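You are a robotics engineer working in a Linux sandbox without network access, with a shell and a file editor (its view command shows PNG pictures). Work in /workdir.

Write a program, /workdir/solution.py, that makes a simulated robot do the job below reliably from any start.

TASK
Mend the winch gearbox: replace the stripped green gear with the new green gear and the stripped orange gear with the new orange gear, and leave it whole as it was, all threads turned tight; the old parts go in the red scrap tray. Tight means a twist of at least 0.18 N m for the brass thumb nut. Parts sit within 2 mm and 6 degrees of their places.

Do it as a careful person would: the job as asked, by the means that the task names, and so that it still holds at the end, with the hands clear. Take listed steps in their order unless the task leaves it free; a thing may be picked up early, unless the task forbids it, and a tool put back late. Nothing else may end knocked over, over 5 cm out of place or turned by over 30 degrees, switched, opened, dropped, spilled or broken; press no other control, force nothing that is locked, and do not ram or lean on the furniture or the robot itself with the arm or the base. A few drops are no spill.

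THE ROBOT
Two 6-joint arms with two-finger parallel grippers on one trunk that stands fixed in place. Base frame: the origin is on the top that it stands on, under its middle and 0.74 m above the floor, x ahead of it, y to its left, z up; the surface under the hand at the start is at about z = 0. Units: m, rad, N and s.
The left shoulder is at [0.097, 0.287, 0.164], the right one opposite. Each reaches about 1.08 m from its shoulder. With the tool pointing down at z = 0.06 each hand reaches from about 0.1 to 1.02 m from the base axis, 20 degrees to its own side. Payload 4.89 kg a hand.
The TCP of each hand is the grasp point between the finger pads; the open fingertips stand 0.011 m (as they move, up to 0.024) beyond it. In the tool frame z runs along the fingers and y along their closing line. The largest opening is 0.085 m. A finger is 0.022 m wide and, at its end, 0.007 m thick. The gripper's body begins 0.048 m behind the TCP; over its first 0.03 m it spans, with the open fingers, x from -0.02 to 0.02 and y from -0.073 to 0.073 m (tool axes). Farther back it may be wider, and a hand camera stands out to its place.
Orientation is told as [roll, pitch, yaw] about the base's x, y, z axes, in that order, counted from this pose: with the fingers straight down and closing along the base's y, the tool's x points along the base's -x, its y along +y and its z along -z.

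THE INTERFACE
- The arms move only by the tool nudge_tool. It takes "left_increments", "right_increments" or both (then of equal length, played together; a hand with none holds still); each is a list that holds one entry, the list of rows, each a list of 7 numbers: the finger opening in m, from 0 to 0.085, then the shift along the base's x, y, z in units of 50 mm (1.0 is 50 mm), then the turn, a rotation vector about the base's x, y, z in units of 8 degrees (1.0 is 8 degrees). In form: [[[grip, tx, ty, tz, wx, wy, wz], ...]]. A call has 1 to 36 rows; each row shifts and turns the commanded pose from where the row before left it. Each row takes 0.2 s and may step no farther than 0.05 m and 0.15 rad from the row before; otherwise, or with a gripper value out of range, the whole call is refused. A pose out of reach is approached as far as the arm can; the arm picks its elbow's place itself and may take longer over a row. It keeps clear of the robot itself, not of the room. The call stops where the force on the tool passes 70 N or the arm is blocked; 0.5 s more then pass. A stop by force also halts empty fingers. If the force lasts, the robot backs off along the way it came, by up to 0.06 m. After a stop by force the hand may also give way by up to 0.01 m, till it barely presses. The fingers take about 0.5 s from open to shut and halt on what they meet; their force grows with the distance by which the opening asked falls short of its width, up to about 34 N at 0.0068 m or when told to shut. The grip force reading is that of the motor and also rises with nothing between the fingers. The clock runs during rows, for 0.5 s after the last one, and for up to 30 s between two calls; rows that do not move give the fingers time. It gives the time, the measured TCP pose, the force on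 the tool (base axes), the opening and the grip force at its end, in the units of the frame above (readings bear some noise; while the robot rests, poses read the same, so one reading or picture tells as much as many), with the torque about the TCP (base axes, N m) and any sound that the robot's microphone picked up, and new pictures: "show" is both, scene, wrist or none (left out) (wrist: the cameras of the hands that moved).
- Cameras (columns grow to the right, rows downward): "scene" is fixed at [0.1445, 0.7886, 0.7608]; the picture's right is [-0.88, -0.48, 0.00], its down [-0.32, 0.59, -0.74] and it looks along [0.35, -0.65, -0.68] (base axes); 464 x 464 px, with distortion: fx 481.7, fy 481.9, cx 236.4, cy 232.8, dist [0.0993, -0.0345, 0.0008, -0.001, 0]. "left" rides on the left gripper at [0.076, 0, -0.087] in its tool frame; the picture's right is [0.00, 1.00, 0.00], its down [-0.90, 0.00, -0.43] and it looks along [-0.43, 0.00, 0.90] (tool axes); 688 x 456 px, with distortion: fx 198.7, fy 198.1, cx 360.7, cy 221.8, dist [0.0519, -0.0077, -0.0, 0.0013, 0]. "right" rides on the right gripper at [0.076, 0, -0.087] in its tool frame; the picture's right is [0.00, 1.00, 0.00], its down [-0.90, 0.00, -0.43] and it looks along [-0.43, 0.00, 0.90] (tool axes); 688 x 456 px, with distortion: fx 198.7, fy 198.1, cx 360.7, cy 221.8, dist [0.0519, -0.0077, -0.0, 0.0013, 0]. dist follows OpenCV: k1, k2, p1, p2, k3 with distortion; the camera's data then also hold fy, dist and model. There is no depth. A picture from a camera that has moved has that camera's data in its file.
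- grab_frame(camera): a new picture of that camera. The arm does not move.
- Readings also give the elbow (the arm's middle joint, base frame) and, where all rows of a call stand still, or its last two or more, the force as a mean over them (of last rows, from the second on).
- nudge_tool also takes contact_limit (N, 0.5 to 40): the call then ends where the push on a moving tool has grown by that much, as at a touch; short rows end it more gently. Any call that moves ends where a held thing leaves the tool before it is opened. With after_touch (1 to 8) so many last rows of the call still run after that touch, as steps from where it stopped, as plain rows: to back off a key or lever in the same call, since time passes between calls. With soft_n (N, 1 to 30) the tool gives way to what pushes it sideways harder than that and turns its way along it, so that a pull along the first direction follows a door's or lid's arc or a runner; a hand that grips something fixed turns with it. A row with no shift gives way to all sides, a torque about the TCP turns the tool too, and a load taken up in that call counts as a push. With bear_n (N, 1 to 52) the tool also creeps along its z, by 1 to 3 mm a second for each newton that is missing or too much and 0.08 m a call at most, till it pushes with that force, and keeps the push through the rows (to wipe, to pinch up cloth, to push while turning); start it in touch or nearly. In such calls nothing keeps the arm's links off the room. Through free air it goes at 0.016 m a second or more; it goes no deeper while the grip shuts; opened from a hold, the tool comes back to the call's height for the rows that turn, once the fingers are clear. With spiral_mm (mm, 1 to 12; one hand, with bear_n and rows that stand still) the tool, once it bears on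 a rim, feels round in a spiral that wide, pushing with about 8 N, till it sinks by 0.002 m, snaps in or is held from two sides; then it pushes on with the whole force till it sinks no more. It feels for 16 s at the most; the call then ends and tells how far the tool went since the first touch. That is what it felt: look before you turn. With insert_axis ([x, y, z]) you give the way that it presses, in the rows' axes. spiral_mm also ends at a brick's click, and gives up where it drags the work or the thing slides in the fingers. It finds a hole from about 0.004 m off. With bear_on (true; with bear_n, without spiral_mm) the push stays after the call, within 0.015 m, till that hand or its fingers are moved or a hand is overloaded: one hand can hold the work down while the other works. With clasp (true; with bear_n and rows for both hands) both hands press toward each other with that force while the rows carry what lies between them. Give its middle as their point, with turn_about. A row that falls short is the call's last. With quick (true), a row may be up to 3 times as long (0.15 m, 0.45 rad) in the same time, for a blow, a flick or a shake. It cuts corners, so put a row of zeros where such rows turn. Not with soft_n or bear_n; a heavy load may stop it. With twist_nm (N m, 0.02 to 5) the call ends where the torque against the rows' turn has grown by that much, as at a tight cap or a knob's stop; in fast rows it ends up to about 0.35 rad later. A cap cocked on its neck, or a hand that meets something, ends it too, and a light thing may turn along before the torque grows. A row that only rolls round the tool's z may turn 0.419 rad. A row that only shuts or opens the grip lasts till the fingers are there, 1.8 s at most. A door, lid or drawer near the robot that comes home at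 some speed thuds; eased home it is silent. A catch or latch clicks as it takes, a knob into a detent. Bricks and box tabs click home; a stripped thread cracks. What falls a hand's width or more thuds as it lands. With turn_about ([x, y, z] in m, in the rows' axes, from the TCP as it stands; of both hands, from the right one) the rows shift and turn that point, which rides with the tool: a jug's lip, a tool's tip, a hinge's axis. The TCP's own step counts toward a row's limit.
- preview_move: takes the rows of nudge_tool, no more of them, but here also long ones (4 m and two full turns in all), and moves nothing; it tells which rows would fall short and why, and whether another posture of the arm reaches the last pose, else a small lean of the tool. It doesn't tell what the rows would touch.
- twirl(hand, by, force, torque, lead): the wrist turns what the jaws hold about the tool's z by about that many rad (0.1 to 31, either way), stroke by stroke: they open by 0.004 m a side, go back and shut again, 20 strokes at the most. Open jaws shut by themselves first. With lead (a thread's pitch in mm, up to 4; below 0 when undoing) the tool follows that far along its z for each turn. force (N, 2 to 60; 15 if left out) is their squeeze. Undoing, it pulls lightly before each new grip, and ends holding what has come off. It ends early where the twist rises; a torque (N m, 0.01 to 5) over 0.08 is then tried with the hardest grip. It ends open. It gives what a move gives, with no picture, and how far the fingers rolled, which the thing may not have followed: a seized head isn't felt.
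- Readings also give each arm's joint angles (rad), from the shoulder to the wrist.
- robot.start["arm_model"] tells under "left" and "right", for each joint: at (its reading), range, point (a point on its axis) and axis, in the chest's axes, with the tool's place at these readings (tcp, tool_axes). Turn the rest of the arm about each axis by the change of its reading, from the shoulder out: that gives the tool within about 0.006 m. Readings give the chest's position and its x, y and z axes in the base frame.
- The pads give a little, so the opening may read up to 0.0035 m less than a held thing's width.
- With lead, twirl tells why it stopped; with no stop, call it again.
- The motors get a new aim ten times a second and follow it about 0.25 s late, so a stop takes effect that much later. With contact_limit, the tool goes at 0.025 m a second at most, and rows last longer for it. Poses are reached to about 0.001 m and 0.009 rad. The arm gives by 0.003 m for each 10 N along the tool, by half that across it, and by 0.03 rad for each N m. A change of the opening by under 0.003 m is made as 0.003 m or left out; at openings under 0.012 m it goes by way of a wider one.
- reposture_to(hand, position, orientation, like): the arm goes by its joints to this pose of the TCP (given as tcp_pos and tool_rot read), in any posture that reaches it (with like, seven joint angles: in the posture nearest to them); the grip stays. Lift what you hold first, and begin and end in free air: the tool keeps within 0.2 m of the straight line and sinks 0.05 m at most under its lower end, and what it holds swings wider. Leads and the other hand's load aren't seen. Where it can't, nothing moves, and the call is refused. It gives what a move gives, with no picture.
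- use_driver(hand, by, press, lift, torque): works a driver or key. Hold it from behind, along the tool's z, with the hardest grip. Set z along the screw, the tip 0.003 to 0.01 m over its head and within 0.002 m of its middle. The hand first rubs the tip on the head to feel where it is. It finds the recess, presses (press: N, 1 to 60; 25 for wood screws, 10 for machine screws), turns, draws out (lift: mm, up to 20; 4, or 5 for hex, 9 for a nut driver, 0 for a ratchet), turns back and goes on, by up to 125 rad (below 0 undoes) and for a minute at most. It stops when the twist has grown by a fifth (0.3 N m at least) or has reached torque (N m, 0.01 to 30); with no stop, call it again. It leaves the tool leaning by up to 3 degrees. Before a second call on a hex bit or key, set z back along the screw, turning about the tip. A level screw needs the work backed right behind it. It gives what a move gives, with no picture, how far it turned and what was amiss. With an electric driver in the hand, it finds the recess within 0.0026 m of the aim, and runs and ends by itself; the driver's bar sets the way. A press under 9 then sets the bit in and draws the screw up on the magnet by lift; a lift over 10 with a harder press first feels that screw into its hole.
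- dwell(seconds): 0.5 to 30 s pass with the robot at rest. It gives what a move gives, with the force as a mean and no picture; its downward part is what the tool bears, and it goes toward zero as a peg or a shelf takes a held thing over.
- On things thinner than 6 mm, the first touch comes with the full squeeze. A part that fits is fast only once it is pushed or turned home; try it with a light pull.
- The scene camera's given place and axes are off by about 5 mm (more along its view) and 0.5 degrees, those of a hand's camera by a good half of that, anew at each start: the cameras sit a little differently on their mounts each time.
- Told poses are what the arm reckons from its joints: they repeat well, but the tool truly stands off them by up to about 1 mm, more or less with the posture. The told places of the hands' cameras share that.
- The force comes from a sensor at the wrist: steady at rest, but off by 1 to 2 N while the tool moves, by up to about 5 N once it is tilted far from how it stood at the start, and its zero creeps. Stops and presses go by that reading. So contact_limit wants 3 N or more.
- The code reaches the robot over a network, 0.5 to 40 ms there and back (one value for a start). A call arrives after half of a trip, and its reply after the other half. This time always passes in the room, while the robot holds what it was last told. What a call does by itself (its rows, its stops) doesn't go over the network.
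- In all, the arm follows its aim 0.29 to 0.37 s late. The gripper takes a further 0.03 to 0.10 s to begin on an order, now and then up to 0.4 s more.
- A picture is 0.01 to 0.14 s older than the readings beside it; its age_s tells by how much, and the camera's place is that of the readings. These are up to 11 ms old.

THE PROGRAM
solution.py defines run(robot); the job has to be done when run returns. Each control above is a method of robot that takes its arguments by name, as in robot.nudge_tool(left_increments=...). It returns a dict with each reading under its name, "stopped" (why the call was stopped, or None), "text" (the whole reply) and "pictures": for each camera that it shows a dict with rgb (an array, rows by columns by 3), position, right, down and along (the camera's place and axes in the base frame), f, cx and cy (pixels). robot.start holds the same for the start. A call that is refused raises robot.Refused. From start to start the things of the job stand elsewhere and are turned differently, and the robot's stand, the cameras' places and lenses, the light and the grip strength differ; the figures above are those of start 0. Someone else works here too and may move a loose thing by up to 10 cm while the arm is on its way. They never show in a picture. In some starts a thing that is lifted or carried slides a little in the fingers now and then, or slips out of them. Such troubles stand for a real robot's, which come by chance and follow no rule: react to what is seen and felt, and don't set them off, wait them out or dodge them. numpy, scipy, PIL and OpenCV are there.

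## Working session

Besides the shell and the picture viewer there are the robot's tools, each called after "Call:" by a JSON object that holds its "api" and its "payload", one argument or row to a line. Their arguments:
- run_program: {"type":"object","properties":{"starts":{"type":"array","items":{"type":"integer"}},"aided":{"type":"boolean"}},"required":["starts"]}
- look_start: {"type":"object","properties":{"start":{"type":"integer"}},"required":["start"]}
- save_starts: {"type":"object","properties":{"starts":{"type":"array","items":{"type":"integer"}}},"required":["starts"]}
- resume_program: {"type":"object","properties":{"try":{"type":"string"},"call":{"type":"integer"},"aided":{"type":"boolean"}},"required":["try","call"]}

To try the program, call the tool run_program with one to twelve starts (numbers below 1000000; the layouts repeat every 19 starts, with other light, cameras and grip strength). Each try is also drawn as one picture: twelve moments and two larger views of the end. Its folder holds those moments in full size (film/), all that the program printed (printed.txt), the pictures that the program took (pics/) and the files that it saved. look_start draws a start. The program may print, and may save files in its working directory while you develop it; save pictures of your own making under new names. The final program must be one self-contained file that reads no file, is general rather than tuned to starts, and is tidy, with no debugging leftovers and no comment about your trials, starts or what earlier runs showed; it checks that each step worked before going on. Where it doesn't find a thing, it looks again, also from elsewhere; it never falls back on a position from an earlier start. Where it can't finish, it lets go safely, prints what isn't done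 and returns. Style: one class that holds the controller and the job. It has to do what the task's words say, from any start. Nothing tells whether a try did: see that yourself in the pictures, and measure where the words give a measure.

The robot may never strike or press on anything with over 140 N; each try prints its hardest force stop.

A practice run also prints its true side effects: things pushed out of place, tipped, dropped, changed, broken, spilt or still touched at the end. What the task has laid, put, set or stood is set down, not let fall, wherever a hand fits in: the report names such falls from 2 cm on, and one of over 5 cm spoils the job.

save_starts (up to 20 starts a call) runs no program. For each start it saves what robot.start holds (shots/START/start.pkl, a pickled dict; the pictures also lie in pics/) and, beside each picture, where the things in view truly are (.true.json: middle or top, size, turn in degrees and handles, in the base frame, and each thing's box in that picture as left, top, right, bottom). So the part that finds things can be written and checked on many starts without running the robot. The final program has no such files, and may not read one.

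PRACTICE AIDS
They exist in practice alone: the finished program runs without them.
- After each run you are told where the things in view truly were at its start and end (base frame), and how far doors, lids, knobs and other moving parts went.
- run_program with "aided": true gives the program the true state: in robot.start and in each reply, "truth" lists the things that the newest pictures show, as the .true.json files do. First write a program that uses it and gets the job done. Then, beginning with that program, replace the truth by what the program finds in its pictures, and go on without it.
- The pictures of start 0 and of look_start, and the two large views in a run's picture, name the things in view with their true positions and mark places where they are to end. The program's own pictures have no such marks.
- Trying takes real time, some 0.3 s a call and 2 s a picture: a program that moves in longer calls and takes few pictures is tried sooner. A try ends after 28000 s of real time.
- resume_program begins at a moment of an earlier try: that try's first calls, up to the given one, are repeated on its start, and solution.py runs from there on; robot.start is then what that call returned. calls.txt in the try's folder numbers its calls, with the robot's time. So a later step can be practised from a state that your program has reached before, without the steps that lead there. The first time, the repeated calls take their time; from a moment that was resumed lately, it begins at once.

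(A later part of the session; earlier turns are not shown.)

Call:
{"api": "run_program", "payload": {
  "starts": [1,2,3,4,5,6,7,8,9,10,11,12],
  "aided": true
}}

```text
start 1: the program ran to its end; ended at 940 s after 550 calls; force stops 0; side effects: none; picture: runs/014_start1/film.png
truly, at the start (base frame, m): bearing bar middle [0.33, 0.034, 0.076], turned -90.0 degrees; green gear middle [0.46, 0.278, 0.017], turned -10.0 degrees; orange gear middle [0.298, 0.226, 0.013], turned -39.0 degrees; blue gear middle [0.33, -0.015, 0.057], turned -90.0 degrees; brass thumb nut middle [0.33, 0.124, 0.078], turned -90.0 degrees; brass thumb nut middle [0.33, -0.055, 0.078], turned -90.0 degrees; stripped green gear middle [0.332, 0.058, 0.048], turned -90.0 degrees; stripped orange gear middle [0.332, 0.022, 0.053], turned -90.0 degrees; red scrap tray inside top [0.31, -0.25, 0.004], turned -90.0 degrees; gearbox leaflet middle [0.575, -0.082, 0.133], turned -105.0 degrees; red scrap tray middle [0.31, -0.25, 0.015], turned -90.0 degrees
truly, at the end (base frame, m): bearing bar middle [0.33, 0.034, 0.076], turned -90.0 degrees; green gear middle [0.33, 0.058, 0.048], turned 1.0 degrees; orange gear middle [0.33, 0.022, 0.053], turned -43.0 degrees; blue gear middle [0.33, -0.014, 0.057], turned -85.0 degrees; brass thumb nut middle [0.33, 0.124, 0.078], turned -68.0 degrees; brass thumb nut middle [0.33, -0.055, 0.078], turned -75.0 degrees; stripped green gear middle [0.335, -0.249, 0.021], turned -90.0 degrees; stripped orange gear middle [0.291, -0.207, 0.017], turned -90.0 degrees; red scrap tray inside top [0.31, -0.25, 0.004], turned -90.0 degrees; gearbox leaflet middle [0.575, -0.082, 0.133], turned -105.0 degrees
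The gearbox is mended.
clock 940.4 calls 550

start 2: the program ran to its end; ended at 506 s after 262 calls; force stops 0; side effects: none; picture: runs/014_start2/film.png
truly, at the start (base frame, m): bearing bar middle [0.28, -0.065, 0.076], turned -90.0 degrees; green gear middle [0.114, 0.109, 0.017], turned -139.0 degrees; orange gear middle [0.309, 0.168, 0.013], turned -45.0 degrees; blue gear middle [0.28, -0.114, 0.057], turned -90.0 degrees; brass thumb nut middle [0.28, 0.024, 0.078], turned -90.0 degrees; brass thumb nut middle [0.28, -0.155, 0.078], turned -90.0 degrees; stripped green gear middle [0.282, -0.042, 0.048], turned -90.0 degrees; stripped orange gear middle [0.282, -0.078, 0.053], turned -90.0 degrees; red scrap tray inside top [0.26, -0.35, 0.004], turned -90.0 degrees; gearbox leaflet middle [0.542, -0.154, 0.133], turned -99.0 degrees; red scrap tray middle [0.26, -0.35, 0.015], turned -90.0 degrees
truly, at the end (base frame, m): bearing bar middle [0.281, -0.065, 0.076], turned -90.0 degrees; green gear middle [0.114, 0.109, 0.017], turned -139.0 degrees; orange gear middle [0.309, 0.168, 0.013], turned -45.0 degrees; blue gear middle [0.28, -0.114, 0.057], turned -90.0 degrees; brass thumb nut middle [0.28, 0.099, 0.008], turned 46.0 degrees; brass thumb nut middle [0.36, -0.22, 0.008], turned 98.0 degrees; stripped green gear middle [0.282, -0.042, 0.048], turned -90.0 degrees; stripped orange gear middle [0.282, -0.078, 0.053], turned -90.0 degrees; red scrap tray inside top [0.26, -0.35, 0.004], turned -90.0 degrees; gearbox leaflet middle [0.542, -0.154, 0.133], turned -99.0 degrees
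Trying again: the first nut did not come off.
Trying again: the bearing bar slipped out of the fingers.
Stopped: the bearing bar is out of reach. Not done: take off the bearing bar, take off the blue gear, scrap the stripped orange gear, scrap the stripped green gear, fit the new green gear, fit the new orange gear, fit the blue gear, fit the bearing bar, fit the first nut, fit the second nut, check the work.
clock 506.2 calls 262

start 3: the program ran to its end; ended at 1030 s after 609 calls; force stops 0; side effects: none; picture: runs/014_start3/film.png
truly, at the start (base frame, m): bearing bar middle [0.28, -0.066, 0.076], turned -90.0 degrees; green gear middle [0.125, 0.026, 0.017], turned 101.0 degrees; orange gear middle [0.145, 0.278, 0.013], turned 69.0 degrees; blue gear middle [0.28, -0.115, 0.057], turned -90.0 degrees; brass thumb nut middle [0.28, 0.024, 0.078], turned -90.0 degrees; brass thumb nut middle [0.28, -0.155, 0.078], turned -90.0 degrees; stripped green gear middle [0.282, -0.042, 0.048], turned -90.0 degrees; stripped orange gear middle [0.282, -0.078, 0.053], turned -90.0 degrees; red scrap tray inside top [0.26, -0.35, 0.004], turned -90.0 degrees; gearbox leaflet middle [0.456, -0.085, 0.133], turned -91.0 degrees
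truly, at the end (base frame, m): bearing bar middle [0.28, -0.066, 0.076], turned -90.0 degrees; green gear middle [0.28, -0.042, 0.048], turned 92.0 degrees; orange gear middle [0.28, -0.078, 0.053], turned 72.0 degrees; blue gear middle [0.28, -0.114, 0.057], turned -83.0 degrees; brass thumb nut middle [0.28, 0.024, 0.078], turned -67.0 degrees; brass thumb nut middle [0.28, -0.155, 0.078], turned 20.0 degrees; stripped green gear middle [0.285, -0.35, 0.021], turned -90.0 degrees; stripped orange gear middle [0.241, -0.307, 0.017], turned -90.0 degrees; red scrap tray inside top [0.26, -0.35, 0.004], turned -90.0 degrees; gearbox leaflet middle [0.456, -0.085, 0.133], turned -91.0 degrees
The gearbox is mended.
clock 1029.8 calls 609

start 4: the program ran to its end; ended at 1023 s after 600 calls; force stops 0; side effects: none; picture: runs/014_start4/film.png
truly, at the start (base frame, m): bearing bar middle [0.28, 0.034, 0.076], turned -90.0 degrees; orange gear middle [0.369, 0.349, 0.013], turned -59.0 degrees; blue gear middle [0.28, -0.015, 0.057], turned -90.0 degrees; brass thumb nut middle [0.28, 0.124, 0.078], turned -90.0 degrees; brass thumb nut middle [0.28, -0.055, 0.078], turned -90.0 degrees; stripped green gear middle [0.282, 0.058, 0.048], turned -90.0 degrees; stripped orange gear middle [0.282, 0.022, 0.053], turned -90.0 degrees; red scrap tray inside top [0.26, -0.25, 0.004], turned -90.0 degrees; gearbox leaflet middle [0.479, 0.025, 0.133], turned -78.0 degrees; red scrap tray middle [0.26, -0.25, 0.015], turned -90.0 degrees
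truly, at the end (base frame, m): bearing bar middle [0.28, 0.034, 0.076], turned -90.0 degrees; green gear middle [0.28, 0.058, 0.048], turned -136.0 degrees; orange gear middle [0.28, 0.022, 0.053], turned -35.0 degrees; blue gear middle [0.28, -0.015, 0.057], turned -90.0 degrees; brass thumb nut middle [0.28, 0.124, 0.078], turned 123.0 degrees; brass thumb nut middle [0.28, -0.055, 0.078], turned 19.0 degrees; stripped green gear middle [0.285, -0.249, 0.021], turned -90.0 degrees; stripped orange gear middle [0.24, -0.207, 0.017], turned -89.0 degrees; red scrap tray inside top [0.26, -0.25, 0.004], turned -90.0 degrees; gearbox leaflet middle [0.479, 0.025, 0.133], turned -78.0 degrees
Trying again: the first nut did not come off.
The gearbox is mended.
clock 1023.4 calls 600

start 5: the program ran to its end; ended at 942 s after 559 calls; force stops 0; side effects: none; picture: runs/014_start5/film.png
truly, at the start (base frame, m): bearing bar middle [0.33, -0.016, 0.076], turned -90.0 degrees; green gear middle [0.443, 0.024, 0.017], turned 53.0 degrees; orange gear middle [0.374, 0.192, 0.013], turned 92.0 degrees; blue gear middle [0.33, -0.065, 0.057], turned -90.0 degrees; brass thumb nut middle [0.33, 0.074, 0.078], turned -90.0 degrees; brass thumb nut middle [0.33, -0.105, 0.078], turned -90.0 degrees; stripped green gear middle [0.332, 0.008, 0.048], turned -90.0 degrees; stripped orange gear middle [0.332, -0.028, 0.053], turned -90.0 degrees; red scrap tray inside top [0.31, -0.3, 0.004], turned -90.0 degrees; gearbox leaflet middle [0.603, 0.027, 0.133], turned -87.0 degrees; red scrap tray middle [0.31, -0.3, 0.015], turned -90.0 degrees
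truly, at the end (base frame, m): bearing bar middle [0.33, -0.016, 0.076], turned -90.0 degrees; green gear middle [0.33, 0.008, 0.048], turned 47.0 degrees; orange gear middle [0.33, -0.028, 0.053], turned 94.0 degrees; blue gear middle [0.33, -0.064, 0.057], turned -90.0 degrees; brass thumb nut middle [0.33, 0.074, 0.078], turned 152.0 degrees; brass thumb nut middle [0.33, -0.105, 0.078], turned 101.0 degrees; stripped green gear middle [0.334, -0.301, 0.021], turned -90.0 degrees; stripped orange gear middle [0.291, -0.257, 0.017], turned -90.0 degrees; red scrap tray inside top [0.31, -0.3, 0.004], turned -90.0 degrees; gearbox leaflet middle [0.603, 0.027, 0.133], turned -87.0 degrees
The gearbox is mended.
clock 941.9 calls 559

start 6: the program ran to its end; ended at 687 s after 426 calls; force stops 0; side effects: none; picture: runs/014_start6/film.png
truly, at the start (base frame, m): bearing bar middle [0.33, 0.034, 0.076], turned -90.0 degrees; green gear middle [0.223, 0.291, 0.017], turned -71.0 degrees; orange gear middle [0.367, 0.198, 0.013], turned 150.0 degrees; blue gear middle [0.33, -0.015, 0.057], turned -90.0 degrees; brass thumb nut middle [0.33, 0.124, 0.078], turned -90.0 degrees; brass thumb nut middle [0.33, -0.055, 0.078], turned -90.0 degrees; stripped green gear middle [0.332, 0.058, 0.048], turned -90.0 degrees; stripped orange gear middle [0.332, 0.022, 0.053], turned -90.0 degrees; red scrap tray inside top [0.31, -0.25, 0.004], turned -90.0 degrees; gearbox leaflet middle [0.586, -0.004, 0.133], turned -86.0 degrees; red scrap tray middle [0.31, -0.25, 0.015], turned -90.0 degrees
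truly, at the end (base frame, m): bearing bar middle [0.33, 0.035, 0.076], turned -90.0 degrees; green gear middle [0.33, 0.058, 0.048], turned -72.0 degrees; orange gear middle [0.33, 0.022, 0.053], turned 153.0 degrees; blue gear middle [0.33, -0.014, 0.057], turned -60.0 degrees; brass thumb nut middle [0.29, 0.199, 0.008], turned -34.0 degrees; brass thumb nut middle [0.41, -0.121, 0.008], turned -85.0 degrees; stripped green gear middle [0.335, -0.249, 0.021], turned -90.0 degrees; stripped orange gear middle [0.291, -0.207, 0.017], turned -90.0 degrees; red scrap tray inside top [0.31, -0.25, 0.004], turned -90.0 degrees; gearbox leaflet middle [0.586, -0.004, 0.133], turned -86.0 degrees
Trying again: the bearing bar is not in its place.
Stopped: the bearing bar is out of reach. Not done: fit the bearing bar, fit the first nut, fit the second nut, check the work.
clock 687.3 calls 426

start 7: the program ran to its end; ended at 992 s after 566 calls; force stops 0; side effects: none; picture: runs/014_start7/film.png
truly, at the start (base frame, m): bearing bar middle [0.28, 0.034, 0.076], turned -90.0 degrees; green gear middle [0.294, 0.224, 0.017], turned 175.0 degrees; orange gear middle [0.486, 0.289, 0.013], turned 23.0 degrees; blue gear middle [0.28, -0.015, 0.057], turned -90.0 degrees; brass thumb nut middle [0.28, 0.124, 0.078], turned -90.0 degrees; brass thumb nut middle [0.28, -0.055, 0.078], turned -90.0 degrees; stripped green gear middle [0.282, 0.058, 0.048], turned -90.0 degrees; stripped orange gear middle [0.282, 0.022, 0.053], turned -90.0 degrees; red scrap tray inside top [0.26, -0.25, 0.004], turned -90.0 degrees; gearbox leaflet middle [0.51, -0.038, 0.133], turned -86.0 degrees
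truly, at the end (base frame, m): bearing bar middle [0.28, 0.034, 0.076], turned -90.0 degrees; green gear middle [0.28, 0.058, 0.048], turned 180.0 degrees; orange gear middle [0.28, 0.022, 0.053], turned 28.0 degrees; blue gear middle [0.28, -0.015, 0.057], turned -90.0 degrees; brass thumb nut middle [0.28, 0.124, 0.078], turned 99.0 degrees; brass thumb nut middle [0.28, -0.055, 0.078], turned -158.0 degrees; stripped green gear middle [0.285, -0.25, 0.021], turned -90.0 degrees; stripped orange gear middle [0.241, -0.206, 0.017], turned -90.0 degrees; red scrap tray inside top [0.26, -0.25, 0.004], turned -90.0 degrees; gearbox leaflet middle [0.51, -0.038, 0.133], turned -86.0 degrees
Trying again: the fingers did not get hold of the blue gear.
The gearbox is mended.
clock 991.9 calls 566

start 8: the program ran to its end; ended at 696 s after 420 calls; force stops 0; side effects: none; picture: runs/014_start8/film.png
truly, at the start (base frame, m): bearing bar middle [0.33, 0.084, 0.076], turned -90.0 degrees; green gear middle [0.431, 0.147, 0.017], turned 80.0 degrees; orange gear middle [0.157, 0.048, 0.013], turned 43.0 degrees; blue gear middle [0.33, 0.035, 0.057], turned -90.0 degrees; brass thumb nut middle [0.33, 0.174, 0.078], turned -90.0 degrees; brass thumb nut middle [0.33, -0.005, 0.078], turned -90.0 degrees; stripped green gear middle [0.332, 0.108, 0.048], turned -90.0 degrees; stripped orange gear middle [0.332, 0.072, 0.053], turned -90.0 degrees; red scrap tray inside top [0.31, -0.2, 0.004], turned -90.0 degrees; gearbox leaflet middle [0.596, 0.187, 0.133], turned -93.0 degrees; red scrap tray middle [0.31, -0.2, 0.015], turned -90.0 degrees
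truly, at the end (base frame, m): bearing bar middle [0.33, 0.084, 0.076], turned -90.0 degrees; green gear middle [0.33, 0.108, 0.048], turned 91.0 degrees; orange gear middle [0.33, 0.072, 0.053], turned 44.0 degrees; blue gear middle [0.33, 0.036, 0.057], turned -83.0 degrees; brass thumb nut middle [0.33, 0.24, 0.008], turned 51.0 degrees; brass thumb nut middle [0.41, -0.071, 0.008], turned 0.0 degrees; stripped green gear middle [0.332, -0.2, 0.021], turned -90.0 degrees; stripped orange gear middle [0.291, -0.156, 0.017], turned -90.0 degrees; red scrap tray inside top [0.31, -0.2, 0.004], turned -90.0 degrees
Trying again: the bearing bar is not in its place.
Stopped: the bearing bar is out of reach. Not done: fit the bearing bar, fit the first nut, fit the second nut, check the work.
clock 696.3 calls 420

start 9: the program ran to its end; ended at 1026 s after 597 calls; force stops 0; side effects: none; picture: runs/014_start9/film.png
truly, at the start (base frame, m): bearing bar middle [0.28, -0.066, 0.076], turned -90.0 degrees; green gear middle [0.365, -0.115, 0.017], turned 47.0 degrees; orange gear middle [0.332, 0.192, 0.013], turned -130.0 degrees; blue gear middle [0.28, -0.115, 0.057], turned -90.0 degrees; brass thumb nut middle [0.28, 0.024, 0.078], turned -90.0 degrees; brass thumb nut middle [0.28, -0.155, 0.078], turned -90.0 degrees; stripped green gear middle [0.282, -0.042, 0.048], turned -90.0 degrees; stripped orange gear middle [0.282, -0.078, 0.053], turned -90.0 degrees; red scrap tray inside top [0.26, -0.35, 0.004], turned -90.0 degrees; gearbox leaflet middle [0.556, -0.01, 0.133], turned -88.0 degrees
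truly, at the end (base frame, m): bearing bar middle [0.28, -0.066, 0.076], turned -90.0 degrees; green gear middle [0.28, -0.042, 0.048], turned 48.0 degrees; orange gear middle [0.28, -0.078, 0.053], turned -130.0 degrees; blue gear middle [0.28, -0.114, 0.057], turned -88.0 degrees; brass thumb nut middle [0.28, 0.024, 0.078], turned -177.0 degrees; brass thumb nut middle [0.28, -0.155, 0.078], turned -62.0 degrees; stripped green gear middle [0.285, -0.351, 0.021], turned -90.0 degrees; stripped orange gear middle [0.24, -0.307, 0.017], turned -90.0 degrees; red scrap tray inside top [0.26, -0.35, 0.004], turned -90.0 degrees; gearbox leaflet middle [0.556, -0.01, 0.133], turned -88.0 degrees
The gearbox is mended.
clock 1025.5 calls 597

start 10: the program ran to its end; ended at 670 s after 425 calls; force stops 0; side effects: none; picture: runs/014_start10/film.png
truly, at the start (base frame, m): bearing bar middle [0.28, -0.115, 0.076], turned -90.0 degrees; green gear middle [0.135, -0.065, 0.017], turned 67.0 degrees; orange gear middle [0.377, -0.145, 0.013], turned 45.0 degrees; blue gear middle [0.28, -0.164, 0.057], turned -90.0 degrees; brass thumb nut middle [0.28, -0.026, 0.078], turned -90.0 degrees; brass thumb nut middle [0.28, -0.205, 0.078], turned -90.0 degrees; stripped green gear middle [0.282, -0.092, 0.048], turned -90.0 degrees; stripped orange gear middle [0.282, -0.128, 0.053], turned -90.0 degrees; gearbox leaflet middle [0.561, -0.133, 0.133], turned -91.0 degrees; maze wall middle [0.432, -0.791, 0.018], turned -90.0 degrees; maze wall middle [0.386, -0.791, 0.018], turned -90.0 degrees; maze wall middle [0.34, -0.791, 0.018], turned -90.0 degrees
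truly, at the end (base frame, m): bearing bar middle [0.28, -0.115, 0.076], turned -90.0 degrees; green gear middle [0.28, -0.091, 0.048], turned 77.0 degrees; orange gear middle [0.28, -0.128, 0.053], turned 48.0 degrees; blue gear middle [0.28, -0.165, 0.057], turned -80.0 degrees; brass thumb nut middle [0.281, 0.04, 0.008], turned 82.0 degrees; brass thumb nut middle [0.36, -0.271, 0.008], turned -85.0 degrees; stripped green gear middle [0.285, -0.4, 0.021], turned -90.0 degrees; stripped orange gear middle [0.241, -0.357, 0.017], turned -90.0 degrees; red scrap tray inside top [0.26, -0.4, 0.004], turned -90.0 degrees; gearbox leaflet middle [0.561, -0.133, 0.133], turned -91.0 degrees
Trying again: the bearing bar slipped out of the fingers.
Trying again: the bearing bar is not in its place.
Stopped: the bearing bar is out of reach. Not done: fit the bearing bar, fit the first nut, fit the second nut, check the work.
clock 670.0 calls 425

start 11: the program ran to its end; ended at 895 s after 554 calls; force stops 0; side effects: none; picture: runs/014_start11/film.png
truly, at the start (base frame, m): bearing bar middle [0.33, -0.016, 0.076], turned -90.0 degrees; orange gear middle [0.383, 0.286, 0.013], turned 3.0 degrees; blue gear middle [0.33, -0.065, 0.057], turned -90.0 degrees; brass thumb nut middle [0.33, 0.074, 0.078], turned -90.0 degrees; brass thumb nut middle [0.33, -0.105, 0.078], turned -90.0 degrees; stripped green gear middle [0.332, 0.008, 0.048], turned -90.0 degrees; stripped orange gear middle [0.332, -0.028, 0.053], turned -90.0 degrees; gearbox leaflet middle [0.575, 0.085, 0.133], turned -85.0 degrees; red scrap tray middle [0.31, -0.3, 0.015], turned -90.0 degrees
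truly, at the end (base frame, m): bearing bar middle [0.33, -0.015, 0.076], turned -90.0 degrees; green gear middle [0.33, 0.008, 0.048], turned 167.0 degrees; orange gear middle [0.33, -0.028, 0.053], turned 3.0 degrees; blue gear middle [0.33, -0.065, 0.057], turned -89.0 degrees; brass thumb nut middle [0.33, 0.074, 0.078], turned 99.0 degrees; brass thumb nut middle [0.33, -0.105, 0.078], turned 18.0 degrees; stripped green gear middle [0.335, -0.3, 0.021], turned -90.0 degrees; stripped orange gear middle [0.291, -0.257, 0.017], turned -90.0 degrees; red scrap tray inside top [0.31, -0.3, 0.004], turned -90.0 degrees; gearbox leaflet middle [0.575, 0.085, 0.133], turned -85.0 degrees
The gearbox is mended.
clock 895.3 calls 554

start 12: the program ran to its end; ended at 939 s after 556 calls; force stops 0; side effects: none; picture: runs/014_start12/film.png
truly, at the start (base frame, m): bearing bar middle [0.33, -0.066, 0.076], turned -90.0 degrees; green gear middle [0.395, 0.108, 0.017], turned -56.0 degrees; orange gear middle [0.197, 0.096, 0.013], turned 167.0 degrees; blue gear middle [0.33, -0.115, 0.057], turned -90.0 degrees; brass thumb nut middle [0.33, 0.024, 0.078], turned -90.0 degrees; brass thumb nut middle [0.33, -0.155, 0.078], turned -90.0 degrees; stripped green gear middle [0.332, -0.042, 0.048], turned -90.0 degrees; stripped orange gear middle [0.332, -0.078, 0.053], turned -90.0 degrees; red scrap tray inside top [0.31, -0.35, 0.004], turned -90.0 degrees; gearbox leaflet middle [0.579, 0.043, 0.133], turned -91.0 degrees; maze wall middle [0.482, -0.741, 0.018], turned -90.0 degrees; maze wall middle [0.436, -0.741, 0.018], turned -90.0 degrees
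truly, at the end (base frame, m): bearing bar middle [0.33, -0.066, 0.076], turned -90.0 degrees; green gear middle [0.33, -0.042, 0.048], turned -46.0 degrees; orange gear middle [0.33, -0.078, 0.053], turned 172.0 degrees; blue gear middle [0.33, -0.114, 0.057], turned -85.0 degrees; brass thumb nut middle [0.33, 0.024, 0.078], turned -166.0 degrees; brass thumb nut middle [0.33, -0.155, 0.078], turned -71.0 degrees; stripped green gear middle [0.335, -0.35, 0.021], turned -90.0 degrees; stripped orange gear middle [0.291, -0.306, 0.017], turned -90.0 degrees; red scrap tray inside top [0.31, -0.35, 0.004], turned -90.0 degrees; gearbox leaflet middle [0.579, 0.043, 0.133], turned -91.0 degrees
The gearbox is mended.
clock 939.3 calls 556
```

```bash
cd /workdir; cat > dev/tab.py <<'EOF'
import sys,glob,re,collections
# per step: fit qualities and values across runs
D=collections.defaultdict(list)
for f in sorted(sum([glob.glob('runs/%s*/log.txt'%a) for a in sys.argv[1:]],[])):
    st=f.split('/')[1]; cur=None; fits=[]; phase=''
    for l in open(f):
        if l.startswith('> transfer'): phase=l.split('(')[0].split()[-1]
        m=re.match(r'> (measure_on_pin|inspect|measure) +(the [a-z ]+?) *\(',l)
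        if m: cur=(m[1],m[2].replace('first ','').replace('second ',''),phase); fits=[]; sc=None
        m=re.match(r' +scan n\d+ (-?[\d.]+)',l)
        if m and cur and sc is None: sc=float(m[1])
        m=re.match(r' +fit n\d+ ([\d.]+) \[(.*)\]',l)
        if m and cur: fits.append((float(m[1]),[float(x) for x in m[2].replace('|','').split()]))
        if l.startswith('< '+(cur[0]+' ' if cur else '??')): D[cur].append((st,sc,fits)); cur=None
for k in sorted(D):
    print(*k); v=[x for x in D[k] if x[2]]
    print('   scan',*['%2d'%(100*x[1]) for x in v]); print('   q   ',*['%2d'%(100*x[2][0][0]) for x in v])
    if k[0]=='measure_on_pin': print('   z   ',*[x[2][0][1][2] for x in v])
    if k[0]=='inspect':
        print('   x   ',*[x[2][0][1][0] for x in v]); print('   z/tilt',*['%s/%s'%(x[2][-1][1][2],x[2][-1][1][4]) for x in v])
EOF
python3 dev/tab.py 014 | cut -c1-260
```

```text
inspect the bearing bar fit_on
   scan 93 96 92 93 95 94 85 94 95 92 92
   q    85 71 77 77 85 78 82 87 81 83 78
   x    -47.1 -47.8 -48.1 -47.9 -47.3 -47.4 -47.3 -48.0 -48.0 -47.8 -47.6
   z/tilt -32.2/0.2 -31.1/1.0 -31.6/1.0 -31.4/0.4 -31.3/0.7 -31.5/0.4 -31.7/0.2 -30.9/-0.0 -31.9/0.3 -31.5/0.6 -31.9/0.6
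inspect the bearing bar lay_aside
   scan 93 95 94 91 93 92 92 98 93 90 93
   q    96 64 85 65 87 72 85 90 83 86 76
   x    -46.6 -47.6 -46.9 -47.8 -46.8 -47.2 -47.4 -46.6 -46.2 -47.6 -47.1
   z/tilt -31.0/0.3 -32.8/0.3 -31.6/0.4 -32.8/0.7 -31.1/0.7 -32.1/0.4 -32.0/0.3 -30.8/0.4 -31.8/0.3 -31.1/0.4 -32.3/0.3
inspect the blue gear fit_on
   scan 87 87 87 87 80 87 88 91 92 87 88
   q    77 62 80 79 55 74 77 87 80 78 81
   x    0.8 -2.2 -0.2 -0.5 -2.6 0.9 0.5 -1.0 -1.0 -1.2 -0.7
   z/tilt -32.3/0.5 -34.0/1.4 -31.3/1.5 -32.1/1.0 -35.8/1.3 -31.8/0.5 -31.5/0.2 -33.0/0.5 -32.6/0.4 -33.7/0.1 -31.8/1.2
inspect the blue gear lay_aside
   scan 88 88 87 87 92 85 88 88 92 88 84
   q    75 70 72 75 81 65 80 81 77 76 77
   x    -0.1 -0.5 -0.6 -1.0 -1.1 -0.8 -0.1 -0.6 -0.9 -0.7 -0.3
   z/tilt -31.8/0.1 -29.3/1.4 -29.9/1.5 -31.3/1.3 -30.9/1.1 -30.8/0.5 -31.8/0.5 -31.4/0.7 -31.8/0.7 -32.0/0.8 -30.1/1.0
inspect the new green gear fit_on
   scan 65 61 62 62 60 61 62 68 53 59
   q    69 71 66 67 65 65 67 70 67 66
   x    0.1 -0.5 -0.4 0.1 1.2 -0.1 0.9 -1.2 0.6 1.0
   z/tilt -43.8/0.2 -42.1/0.2 -41.6/-1.1 -41.2/-1.1 -42.4/0.2 -42.1/1.1 -41.0/-1.7 -42.1/-0.9 -42.9/0.1 -42.1/-1.1
inspect the new green gear lay_aside
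   scan 63 62
   q    59 68
   x    -0.3 -1.6
   z/tilt -41.4/-1.9 -43.6/0.2
inspect the new orange gear fit_on
   scan 78 81 81 80 77 77 76 81 73 72
   q    71 79 77 72 71 69 79 75 78 75
   x    -0.4 -1.0 -1.2 -0.5 -0.6 -0.5 -0.7 -0.3 -0.4 0.5
   z/tilt -42.0/0.9 -40.8/0.5 -41.1/0.8 -41.1/-0.0 -40.7/0.2 -41.2/1.0 -41.4/0.6 -41.1/-0.4 -41.6/-0.0 -40.5/-0.3
inspect the new orange gear lay_aside
   scan 78 76
   q    70 72
   x    -0.9 -0.4
   z/tilt -41.5/1.2 -41.3/0.2
inspect the nut fit_on
   scan 100 100 100 99 100 99 100 98 100 99 100 98 100 100 99 98
   q    96 87 92 88 87 85 88 77 83 88 92 90 94 87 94 88
   x    -0.4 -0.8 0.4 0.0 0.1 0.5 0.9 2.6 -0.5 0.2 0.4 -1.3 -0.1 -0.1 -0.7 0.7
   z/tilt -26.6/0.1 -27.3/-0.0 -26.3/0.1 -27.8/-0.6 -27.9/-0.6 -27.6/-0.3 -26.7/-0.6 -24.6/0.3 -27.4/-0.4 -26.3/-0.2 -25.9/0.0 -26.8/0.2 -25.9/0.8 -27.1/-0.1 -27.2/-0.6 -26.5/-0.5
inspect the nut lay_aside
   scan 99 100 99 96 98 95 98 98 100 97 99 99 96 94 100 98 98 100 100 100 98 97 94 96
   q    98 87 94 83 96 92 85 83 88 88 87 90 81 90 85 88 87 96 94 90 88 90 87 88
   x    -1.1 -0.6 -0.7 -0.6 -1.2 -0.9 -1.0 -1.8 -0.9 -1.2 -0.3 0.3 -0.2 -1.2 0.2 -1.2 1.5 -0.1 -0.1 -1.4 -1.7 -1.2 -0.9 -0.4
   z/tilt -27.1/0.3 -27.2/-0.3 -26.6/0.5 -26.7/1.1 -26.9/-0.5 -27.2/1.7 -27.9/-0.6 -27.3/2.2 -26.4/-1.1 -26.7/0.1 -26.6/-1.2 -26.5/0.6 -27.4/-0.6 -28.0/0.9 -26.8/-1.5 -26.2/1.7 -26.2/-0.5 -25.8/0.7 -26.4/-0.9 -26.6/0.2 -27.2/-0.8 -27.2/0.8 -26.9/-0.0 -27.0/0.9
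measure the bearing bar fit_on
   scan 99 98 99 97 100 99 100 99 98 99 99  9 99
   q    90 82 83 88 82 91 80 92 87 85 89  5 88
measure the bearing bar lay_aside
   scan 99 99 96 100 99 100 100 99 99 99 100
   q    90 83 89 83 88 85 89 93 85 87 89
measure the blue gear fit_on
   scan 96 92 88 94 95 95 95 93 99  1 98 93 95
   q    90 80 86 83 88 82 84 91 90  0 88 90 85
measure the blue gear lay_aside
   scan 98 87 88 92 97 96 97 92 98 90 92
   q    91 82 87 79 85 84 87 91 89 90 89
measure the new green gear fit_on
   scan 83 68 75 75 77 84 87 86 83 75
   q    85 78 83 75 85 81 87 88 84 84
measure the new green gear lay_aside
   scan 70 82 66
   q    73 79 88
measure the new orange gear fit_on
   scan 87 78 65 86 83 90 80 89 92 86
   q    86 80 84 74 78 85 87 85 88 81
measure the new orange gear lay_aside
   scan 82 89 81
   q    82 79 81
measure the nut fit_on
   scan 97 97 86 92 92 93 96 92 89 86 96 98 98 98 94 93
   q    90 92 96 81 79 79 88 90 77 81 88 90 85 90 87 90
measure the nut lay_aside
   scan 96 98 96 95 92 91 95 96 96 92 96 94 90 87 96 93 92 94 100 99 91 94 92 85
   q    85 83 77 81 92 92 81 75 92 88 88 88 83 77 92 94 92 90 85 79 88 90 96 92
measure_on_pin the bearing bar fit_on
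   scan 95 91 89 97 92 95 97 74 96 92 91
   q    62 50 57 66 78 75 75 53 71 50 82
   z    64.9 65.9 65.7 65.5 65.6 66.0 65.1 66.3 65.2 65.2 65.3
measure_on_pin the bearing bar lay_aside
   scan 96 93 91 97 88 81 86 95 93 79 94 92 91
   q    80 68 74 74 72 27 62 75 79 77 71 75 78
   z    65.3 67.0 66.4 66.3 65.1 67.8 65.7 66.4 65.9 65.0 66.3 65.9 65.9
measure_on_pin the blue gear fit_on
   scan 79 78 72 74 77 81 77 76 88 60 65
   q    79 74 74 71 80 73 74 81 78 75 77
   z    47.2 48.9 47.9 47.5 48.1 48.1 47.5 47.8 48.6 46.0 46.7
measure_on_pin the blue gear lay_aside
   scan 86 74 64 75 74 70 73 78 82 77 70
   q    82 69 78 76 79 72 76 81 74 73 80
   z    47.9 47.9 47.4 48.1 47.8 47.0 46.9 47.7 47.5 47.0 47.5
measure_on_pin the new green gear fit_on
   scan 70 53 51 66 62 66 70 72 56 59
   q    82 56 69 73 70 73 77 77 71 74
   z    29.1 28.9 28.5 29.7 29.4 29.5 29.2 28.9 28.6 29.7
measure_on_pin the new green gear lay_aside
   scan 73
   q    82
   z    29.6
measure_on_pin the new orange gear fit_on
   scan 76 68 63 70 69 72 73 82 73 71
   q    71 60 70 75 65 69 77 78 79 79
   z    38.8 38.3 37.3 39.1 37.3 37.3 37.9 38.3 37.7 37.7
measure_on_pin the new orange gear lay_aside
   scan 62
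   q    72
   z    38.0
measure_on_pin the nut fit_on
   scan 78 77 89 87 74 73 79 76 79 76 81 81 75 81 90 84 68 68 78 77 76 77 78 79 65 72 85 85 78 76 77 82
   q    81 85 77 90 81 83 79 73 73 67 79 63 85 85 73 75 62 69 88 67 81 71 77 77 73 79 71 77 85 83 77 75
   z    70.6 70.3 71.1 70.7 70.1 69.7 70.3 70.8 70.2 70.2 70.4 70.6 70.2 70.1 71.0 70.9 70.4 70.4 70.4 70.6 70.3 69.9 70.4 70.3 70.1 69.9 71.0 70.6 70.1 70.1 70.9 70.5
measure_on_pin the nut lay_aside
   scan 73 88 78 79 75 82 77 81 76 91 93 76 79 72 91 73 72 82 79 88 81 86 77 87 76 79
   q    67 83 79 73 79 77 71 67 69 85 81 73 77 67 77 73 75 81 83 77 75 77 79 77 81 71
   z    70.6 70.5 70.2 70.5 70.0 70.4 70.0 70.7 70.2 75.8 71.0 70.6 70.5 70.3 74.5 70.5 69.8 70.2 70.3 70.7 70.1 70.9 69.3 70.4 70.0 70.6
measure_on_pin the stripped green gear scrap
   scan 43 39 30 39 39 39 43 40 51 34 33
   q    56 46 51 52 56 42 54 56 63 49 50
   z    29.6 29.5 29.2 29.5 29.3 29.4 29.1 29.0 29.6 28.5 29.0
measure_on_pin the stripped orange gear scrap
   scan 47 45 42 45 44 50 49 45 53 49 44
   q    55 40 50 46 44 48 51 52 55 54 54
   z    38.6 39.2 39.2 38.7 39.3 38.1 38.1 38.9 38.8 38.2 38.5
```

```bash
cd /workdir; cat > dev/ev.sh <<'EOF'
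#!/bin/sh
# ev.sh run pattern before after
grep -n -B${3:-12} -A${4:-12} -m${5:-1} "$2" runs/$1/log.txt | cut -d: -f2- | sed 's/^[0-9]*-//' | cut -c1-${6:-190}
EOF
chmod +x dev/ev.sh; dev/ev.sh 014_start2 slipped 22 14; echo ......; dev/ev.sh 014_start10 slipped 14 40; echo .....; dev/ev.sh 014_start7 'did not get hold' 16 14
```

```text
> measure  the second nut (call 214)
      scan n26 0.92 [359.9 -220.5 0.0 | 0.0 0.0 -89.8] cpu 0.0
      fit n52 0.88 [359.8 -220.3 0.0 | 0.0 0.0 -89.8]
< measure True [359.8 -220.3 0.0 | 0.0 0.0 -89.8]
> transfer the bearing bar lay_aside (call 214)
> measure_on_pin the bearing bar (call 214)
  #215 t=436.4 l n29  [279.3 -18.6 137.5 | 0.2 0.0 89.6] F [0.2, -0.7, -0.6] Mz 0.0 op 0.0296 0.1  
  #216 t=437.3 l n1  [279.3 -18.6 137.4 | 0.2 0.0 90.1] F [0.1, -0.4, -0.2] Mz -0.01 op 0.0296 0.1  
      T brass thumb nut [0.28, 0.099, 0.008] 46.0 0 [0.0, 0.015]
    VIEW 14
      scan n80 0.88 [280.1 -65.4 66.0 | 0.0 0.0 90.1] cpu 0.0
      fit n160 0.72 [280.1 -65.4 65.1 | 0.0 0.0 90.1]
< measure_on_pin True [280.1 -65.4 65.1 | 0.0 0.0 90.1]
> lift_off the bearing bar (call 217)
  #218 t=438.3 l n1  [279.7 -17.2 122.7 | 0.2 0.0 90.1] F [0.1, -0.2, 0.0] Mz 0.01 op 0.0296 0.1  
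  #219 t=439.2 l n1  [280.1 -18.0 120.8 | 0.2 0.0 90.1] F [0.0, 0.0, 0.5] Mz 0.01 op 0.0296 0.1  
  #220 t=440.1 l n1  [280.0 -17.9 118.8 | 0.2 0.0 90.1] F [0.0, -0.4, 0.3] Mz 0.02 op 0.0296 0.1  
  #221 t=441.0 l n1  [280.3 -16.5 116.3 | 0.2 0.0 90.1] F [0.2, 0.0, 0.4] Mz 0.01 op 0.0296 0.1  
  #222 t=443.1 l n7 contac=5 [280.1 -16.5 96.8 | 0.2 0.0 90.1] F [-0.3, -0.3, -0.3] Mz 0.01 op 0.0296 0.0  
> close_on the bearing bar [280.1 -17.6 96.6 | 0.0 0.0 90.1] (call 222)
  #223 t=444.2 l n1  [280.1 -16.5 96.9 | 0.2 0.0 90.1] F [-0.2, -0.3, -0.2] Mz 0.03 op 0.0121 34.7  
 the held thing left the tool; the commanded pose is now the measured one 
<! lift_off InterruptedError('the bearing bar slipped out of the fingers')
> measure_on_pin the bearing bar (call 224)
  #225 t=447.6 l n3  [279.6 -17.3 137.4 | 0.2 0.0 90.1] F [0.5, 0.3, -0.6] Mz 0.0 op 0.0299 0.2  
  #226 t=448.5 l n1  [279.7 -17.3 137.3 | 0.2 0.0 90.1] F [0.4, 0.5, -0.5] Mz 0.0 op 0.0299 0.0  
      T bearing bar [0.281, -0.065, 0.076] -90.0 0 [0.066, 0.086]
    VIEW 15
      scan n80 0.81 [280.1 -65.4 68.0 | 0.0 0.0 90.1] cpu 0.0
      fit n160 0.27 [280.1 -65.4 67.8 | 0.0 0.0 90.1]
> spot  the bearing bar (call 227)
< spot False [280.5 -64.7 0.0 | -0.0 0.0 90.1]
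> search the bearing bar (call 227)
  #228 t=452.5 l n16  [330.0 -0.7 420.8 | -0.2 0.1 0.1] F [0.0, -0.4, -0.8] Mz -0.01 op 0.0852 0.0  
  #229 t=453.4 l n1  [330.0 -0.7 420.7 | -0.2 0.1 0.1] F [-0.1, -0.3, -0.6] Mz -0.01 op 0.0852 0.0  
    VIEW 16
> spot  the bearing bar (call 230)
......
  #358 t=582.4 l n1  [360.2 59.4 76.7 | -0.2 -0.1 90.6] F [0.2, -0.4, 0.2] Mz 0.01 op 0.0318 0.1  
    VIEW 32
> measure  the bearing bar (call 359)
      scan n80 0.98 [360.0 9.3 0.0 | 0.0 0.0 90.3] cpu 0.1
      fit n160 0.82 [359.8 10.3 0.0 | 0.0 0.0 90.3]
< measure True [359.8 10.3 0.0 | 0.0 0.0 90.3]
  #360 t=583.4 l n1  [360.2 58.4 57.6 | -0.2 -0.1 90.6] F [0.1, 0.3, 0.7] Mz 0.01 op 0.0318 0.1  
  #361 t=584.3 l n1  [359.1 57.6 55.3 | -0.2 -0.1 90.1] F [-0.2, 0.5, 0.1] Mz 0.0 op 0.0318 0.1  
  #362 t=585.2 l n1  [360.0 58.3 53.2 | -0.2 -0.1 90.6] F [-0.1, 0.1, 0.3] Mz 0.02 op 0.0318 0.2  
  #363 t=586.0 l n1  [359.8 58.0 51.5 | -0.2 -0.1 90.1] F [0.6, 0.2, 0.4] Mz 0.02 op 0.0318 0.1  
  #364 t=588.1 l n7 contac=5 [359.6 58.3 31.4 | -0.2 -0.1 90.1] F [-0.5, -0.2, 0.4] Mz 0.02 op 0.0318 0.0  
> close_on the bearing bar [359.6 58.1 31.5 | 0.0 0.0 90.3] (call 364)
  #365 t=589.2 l n1  [359.6 58.3 31.4 | -0.2 -0.1 90.1] F [-0.2, -0.6, 0.5] Mz 0.02 op 0.0119 35.7  
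 the held thing left the tool; the commanded pose is now the measured one 
<! pick_up InterruptedError('the bearing bar slipped out of the fingers')
> pick_up the bearing bar (call 366)
  #368 t=591.5 l n3  [359.2 58.7 76.8 | -0.2 -0.1 90.1] F [0.3, 0.1, -0.6] Mz 0.0 op 0.0318 0.0  
  #369 t=592.4 l n1  [359.2 58.7 76.7 | -0.2 -0.1 90.1] F [0.3, 0.2, -0.7] Mz -0.01 op 0.0318 0.0  
    VIEW 33
> measure  the bearing bar (call 370)
      scan n80 0.99 [360.5 10.8 0.0 | 0.0 0.0 90.1] cpu 0.1
      fit n160 0.83 [360.0 10.9 0.0 | 0.0 0.0 90.2]
< measure True [360.0 10.9 0.0 | 0.0 0.0 90.2]
  #371 t=593.4 l n1  [359.3 58.6 57.2 | -0.2 -0.1 90.1] F [0.6, 0.4, 0.2] Mz 0.0 op 0.0318 0.0  
  #372 t=594.3 l n1  [360.1 58.7 55.3 | -0.2 -0.1 90.1] F [0.6, -0.3, 0.6] Mz 0.01 op 0.0318 0.1  
  #373 t=595.1 l n1  [360.0 58.5 53.5 | -0.2 -0.1 90.5] F [0.5, -0.2, 0.2] Mz 0.01 op 0.0318 0.1  
  #374 t=596.0 l n1  [360.2 58.4 51.8 | -0.2 -0.1 90.1] F [-0.1, -0.1, 0.3] Mz 0.03 op 0.0318 0.1  
  #375 t=598.1 l n7 contac=5 [359.6 58.6 31.7 | -0.2 -0.1 90.1] F [0.1, 0.9, 0.3] Mz 0.02 op 0.0318 0.0  
> close_on the bearing bar [359.8 58.7 31.5 | 0.0 0.0 90.2] (call 375)
  #376 t=599.1 l n1  [359.6 58.6 31.7 | -0.2 -0.1 90.1] F [-0.4, 1.0, 0.7] Mz -0.02 op 0.0119 35.5  
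  #377 t=600.2 l n2  [359.9 58.9 71.5 | -0.1 -0.2 90.1] F [0.3, 0.1, -0.8] Mz 0.0 op 0.0119 35.7  
> fit_on the bearing bar (call 377)
  #378 t=602.5 l n8  [280.0 -67.6 125.1 | 0.2 0.0 90.1] F [0.2, 0.3, -0.3] Mz 0.02 op 0.0119 35.9  
> inspect the bearing bar (call 378)
  #379 t=603.4 l n1  [280.2 -67.5 125.3 | 0.1 0.0 90.1] F [0.6, 0.2, -0.4] Mz 0.02 op 0.0119 36.0  
      T bearing bar [0.281, -0.116, 0.104] -90.0 0 [0.094, 0.114]
    VIEW 34
      scan n80 0.96 [-47.8 0.0 -31.5 | 0.0 0.0 0.0] cpu 0.0
      fit n160 0.71 [-47.8 0.1 -31.5 | 0.0 0.0 0.2]
      fit n160 0.76 [-47.8 0.1 -31.1 | 0.0 1.0 0.1]
< inspect  [-47.8 0.1 -31.5 | 0.0 0.0 0.2]
  #381 t=604.3 l n1  [280.0 -67.5 123.9 | 0.1 0.0 89.6] F [0.1, 0.1, -0.2] Mz 0.01 op 0.0119 36.0  
  #382 t=605.2 l n1  [279.9 -68.4 121.4 | 0.1 0.0 89.6] F [-0.1, -0.2, -0.2] Mz 0.01 op 0.0119 36.0  
  #383 t=606.0 l n1  [280.0 -68.3 120.1 | 0.1 -0.1 90.1] F [-0.2, 0.1, -0.1] Mz 0.02 op 0.0119 36.0  
  #384 t=606.9 l n1  [280.0 -67.0 117.6 | 0.1 -0.1 90.1] F [-0.1, 0.4, -0.6] Mz 0.02 op 0.0119 35.9  
> slide_down the bearing bar 0.066 (call 384)
 the force on the tool changed by as much as was asked; the commanded pose now lies on the  
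> let_go (call 385)
  #386 t=610.4 l n1  [279.6 -67.1 97.5 | 0.1 -0.1 89.7] F [0.9, 0.8, 0.6] Mz 0.03 op 0.0301 0.0  
  #387 t=611.5 l n2  [279.5 -66.9 137.3 | 0.0 0.0 89.7] F [0.4, 0.7, -0.5] Mz 0.0 op 0.0301 0.1  
> measure_on_pin the bearing bar (call 387)
  #388 t=612.8 l n3  [280.3 -67.8 137.0 | 0.0 0.0 90.2] F [0.3, 0.4, 0.3] Mz 0.0 op 0.0301 0.0  
  #389 t=613.6 l n1  [280.3 -67.8 137.0 | 0.0 0.0 90.2] F [0.3, 0.2, 0.4] Mz 0.0 op 0.0301 0.1  
      T bearing bar [0.28, -0.115, 0.076] -90.0 0 [0.066, 0.086]
    VIEW 35
.....
  #315 t=551.2 l n10  [150.5 -119.8 77.9 | -0.2 0.1 -89.8] F [-0.4, -0.1, -0.2] Mz -0.01 op 0.0488 0.0  
  #316 t=552.0 l n1  [150.6 -119.8 78.0 | -0.3 0.0 -89.8] F [-0.4, 0.0, 0.0] Mz -0.01 op 0.0488 0.1  
    VIEW 29
> measure  the blue gear (call 317)
      scan n126 0.99 [149.8 -119.8 0.0 | 0.0 0.0 -82.1] cpu 0.1
      fit n252 0.90 [149.9 -119.9 0.0 | 0.0 0.0 -82.0]
< measure True [149.9 -119.9 0.0 | 0.0 0.0 -82.0]
  #318 t=553.0 l n1  [149.4 -120.0 58.1 | -0.3 0.1 -89.8] F [-0.5, 0.0, 0.2] Mz 0.01 op 0.0488 0.0  
  #319 t=553.9 l n1  [150.3 -119.6 56.3 | -0.3 0.0 -90.3] F [-0.7, -0.5, -0.1] Mz 0.0 op 0.0488 0.0  
  #320 t=554.8 l n1  [150.1 -119.7 54.4 | -0.3 0.0 -89.8] F [-0.4, -0.2, 0.0] Mz 0.0 op 0.0488 0.1  
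  #321 t=555.6 l n1  [149.4 -119.7 52.7 | -0.3 0.0 -89.8] F [-0.2, -0.4, 0.0] Mz 0.0 op 0.0488 0.0  
  #322 t=557.7 l n7 contac=5 [149.7 -120.2 32.4 | -0.3 0.0 -89.8] F [-0.4, -0.1, -0.1] Mz -0.01 op 0.0488 0.0  
> close_on the blue gear [149.9 -119.9 32.5 | 0.0 0.0 -90.0] (call 322)
  #323 t=559.0 l n1  [149.7 -120.2 32.3 | -0.3 0.0 -90.1] F [-0.4, 0.0, -0.2] Mz -0.01 op 0.0 29.0  
  #324 t=560.2 l n1  [149.7 -120.2 32.3 | -0.3 0.0 -90.1] F [-0.4, -0.1, -0.1] Mz -0.01 op 0.0468 0.1  
  #325 t=561.1 l n1  [149.6 -120.0 62.7 | -0.3 0.0 -90.1] F [-0.5, -0.3, -0.6] Mz -0.01 op 0.0468 0.1  
<! close_on InterruptedError('the fingers did not get hold of the blue gear')
<! pick_up InterruptedError('the fingers did not get hold of the blue gear')
> pick_up the blue gear (call 325)
  #327 t=563.1 l n3  [149.6 -120.0 76.8 | -0.3 0.0 -89.6] F [-0.4, -0.4, -0.6] Mz -0.03 op 0.05 0.2  
  #328 t=563.9 l n1  [149.6 -120.0 76.9 | -0.3 0.0 -89.6] F [-0.5, -0.3, -0.5] Mz -0.04 op 0.05 0.1  
      T blue gear [0.245, -0.122, 0.008] -90.0 0 [0.0, 0.016]
    VIEW 30
> measure  the blue gear (call 329)
      scan n126 0.01 [151.9 -123.9 0.0 | 0.0 0.0 -72.0] cpu 0.1
      fit n252 0.00 [152.0 -123.9 0.0 | 0.0 0.0 -72.0]
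< measure False [149.9 -119.9 0.0 | 0.0 0.0 -82.0]
> spot  the blue gear (call 329)
< spot True [244.0 -120.0 0.0 | 0.0 0.0 0.0]
  #331 t=566.0 l n6  [244.6 -120.2 77.5 | -0.3 0.0 -89.6] F [-0.7, -0.5, -0.2] Mz -0.01 op 0.05 0.1  
  #332 t=566.9 l n1  [244.4 -120.3 77.6 | -0.3 0.0 -89.6] F [-0.6, -0.5, -0.2] Mz -0.01 op 0.05 0.0  
```

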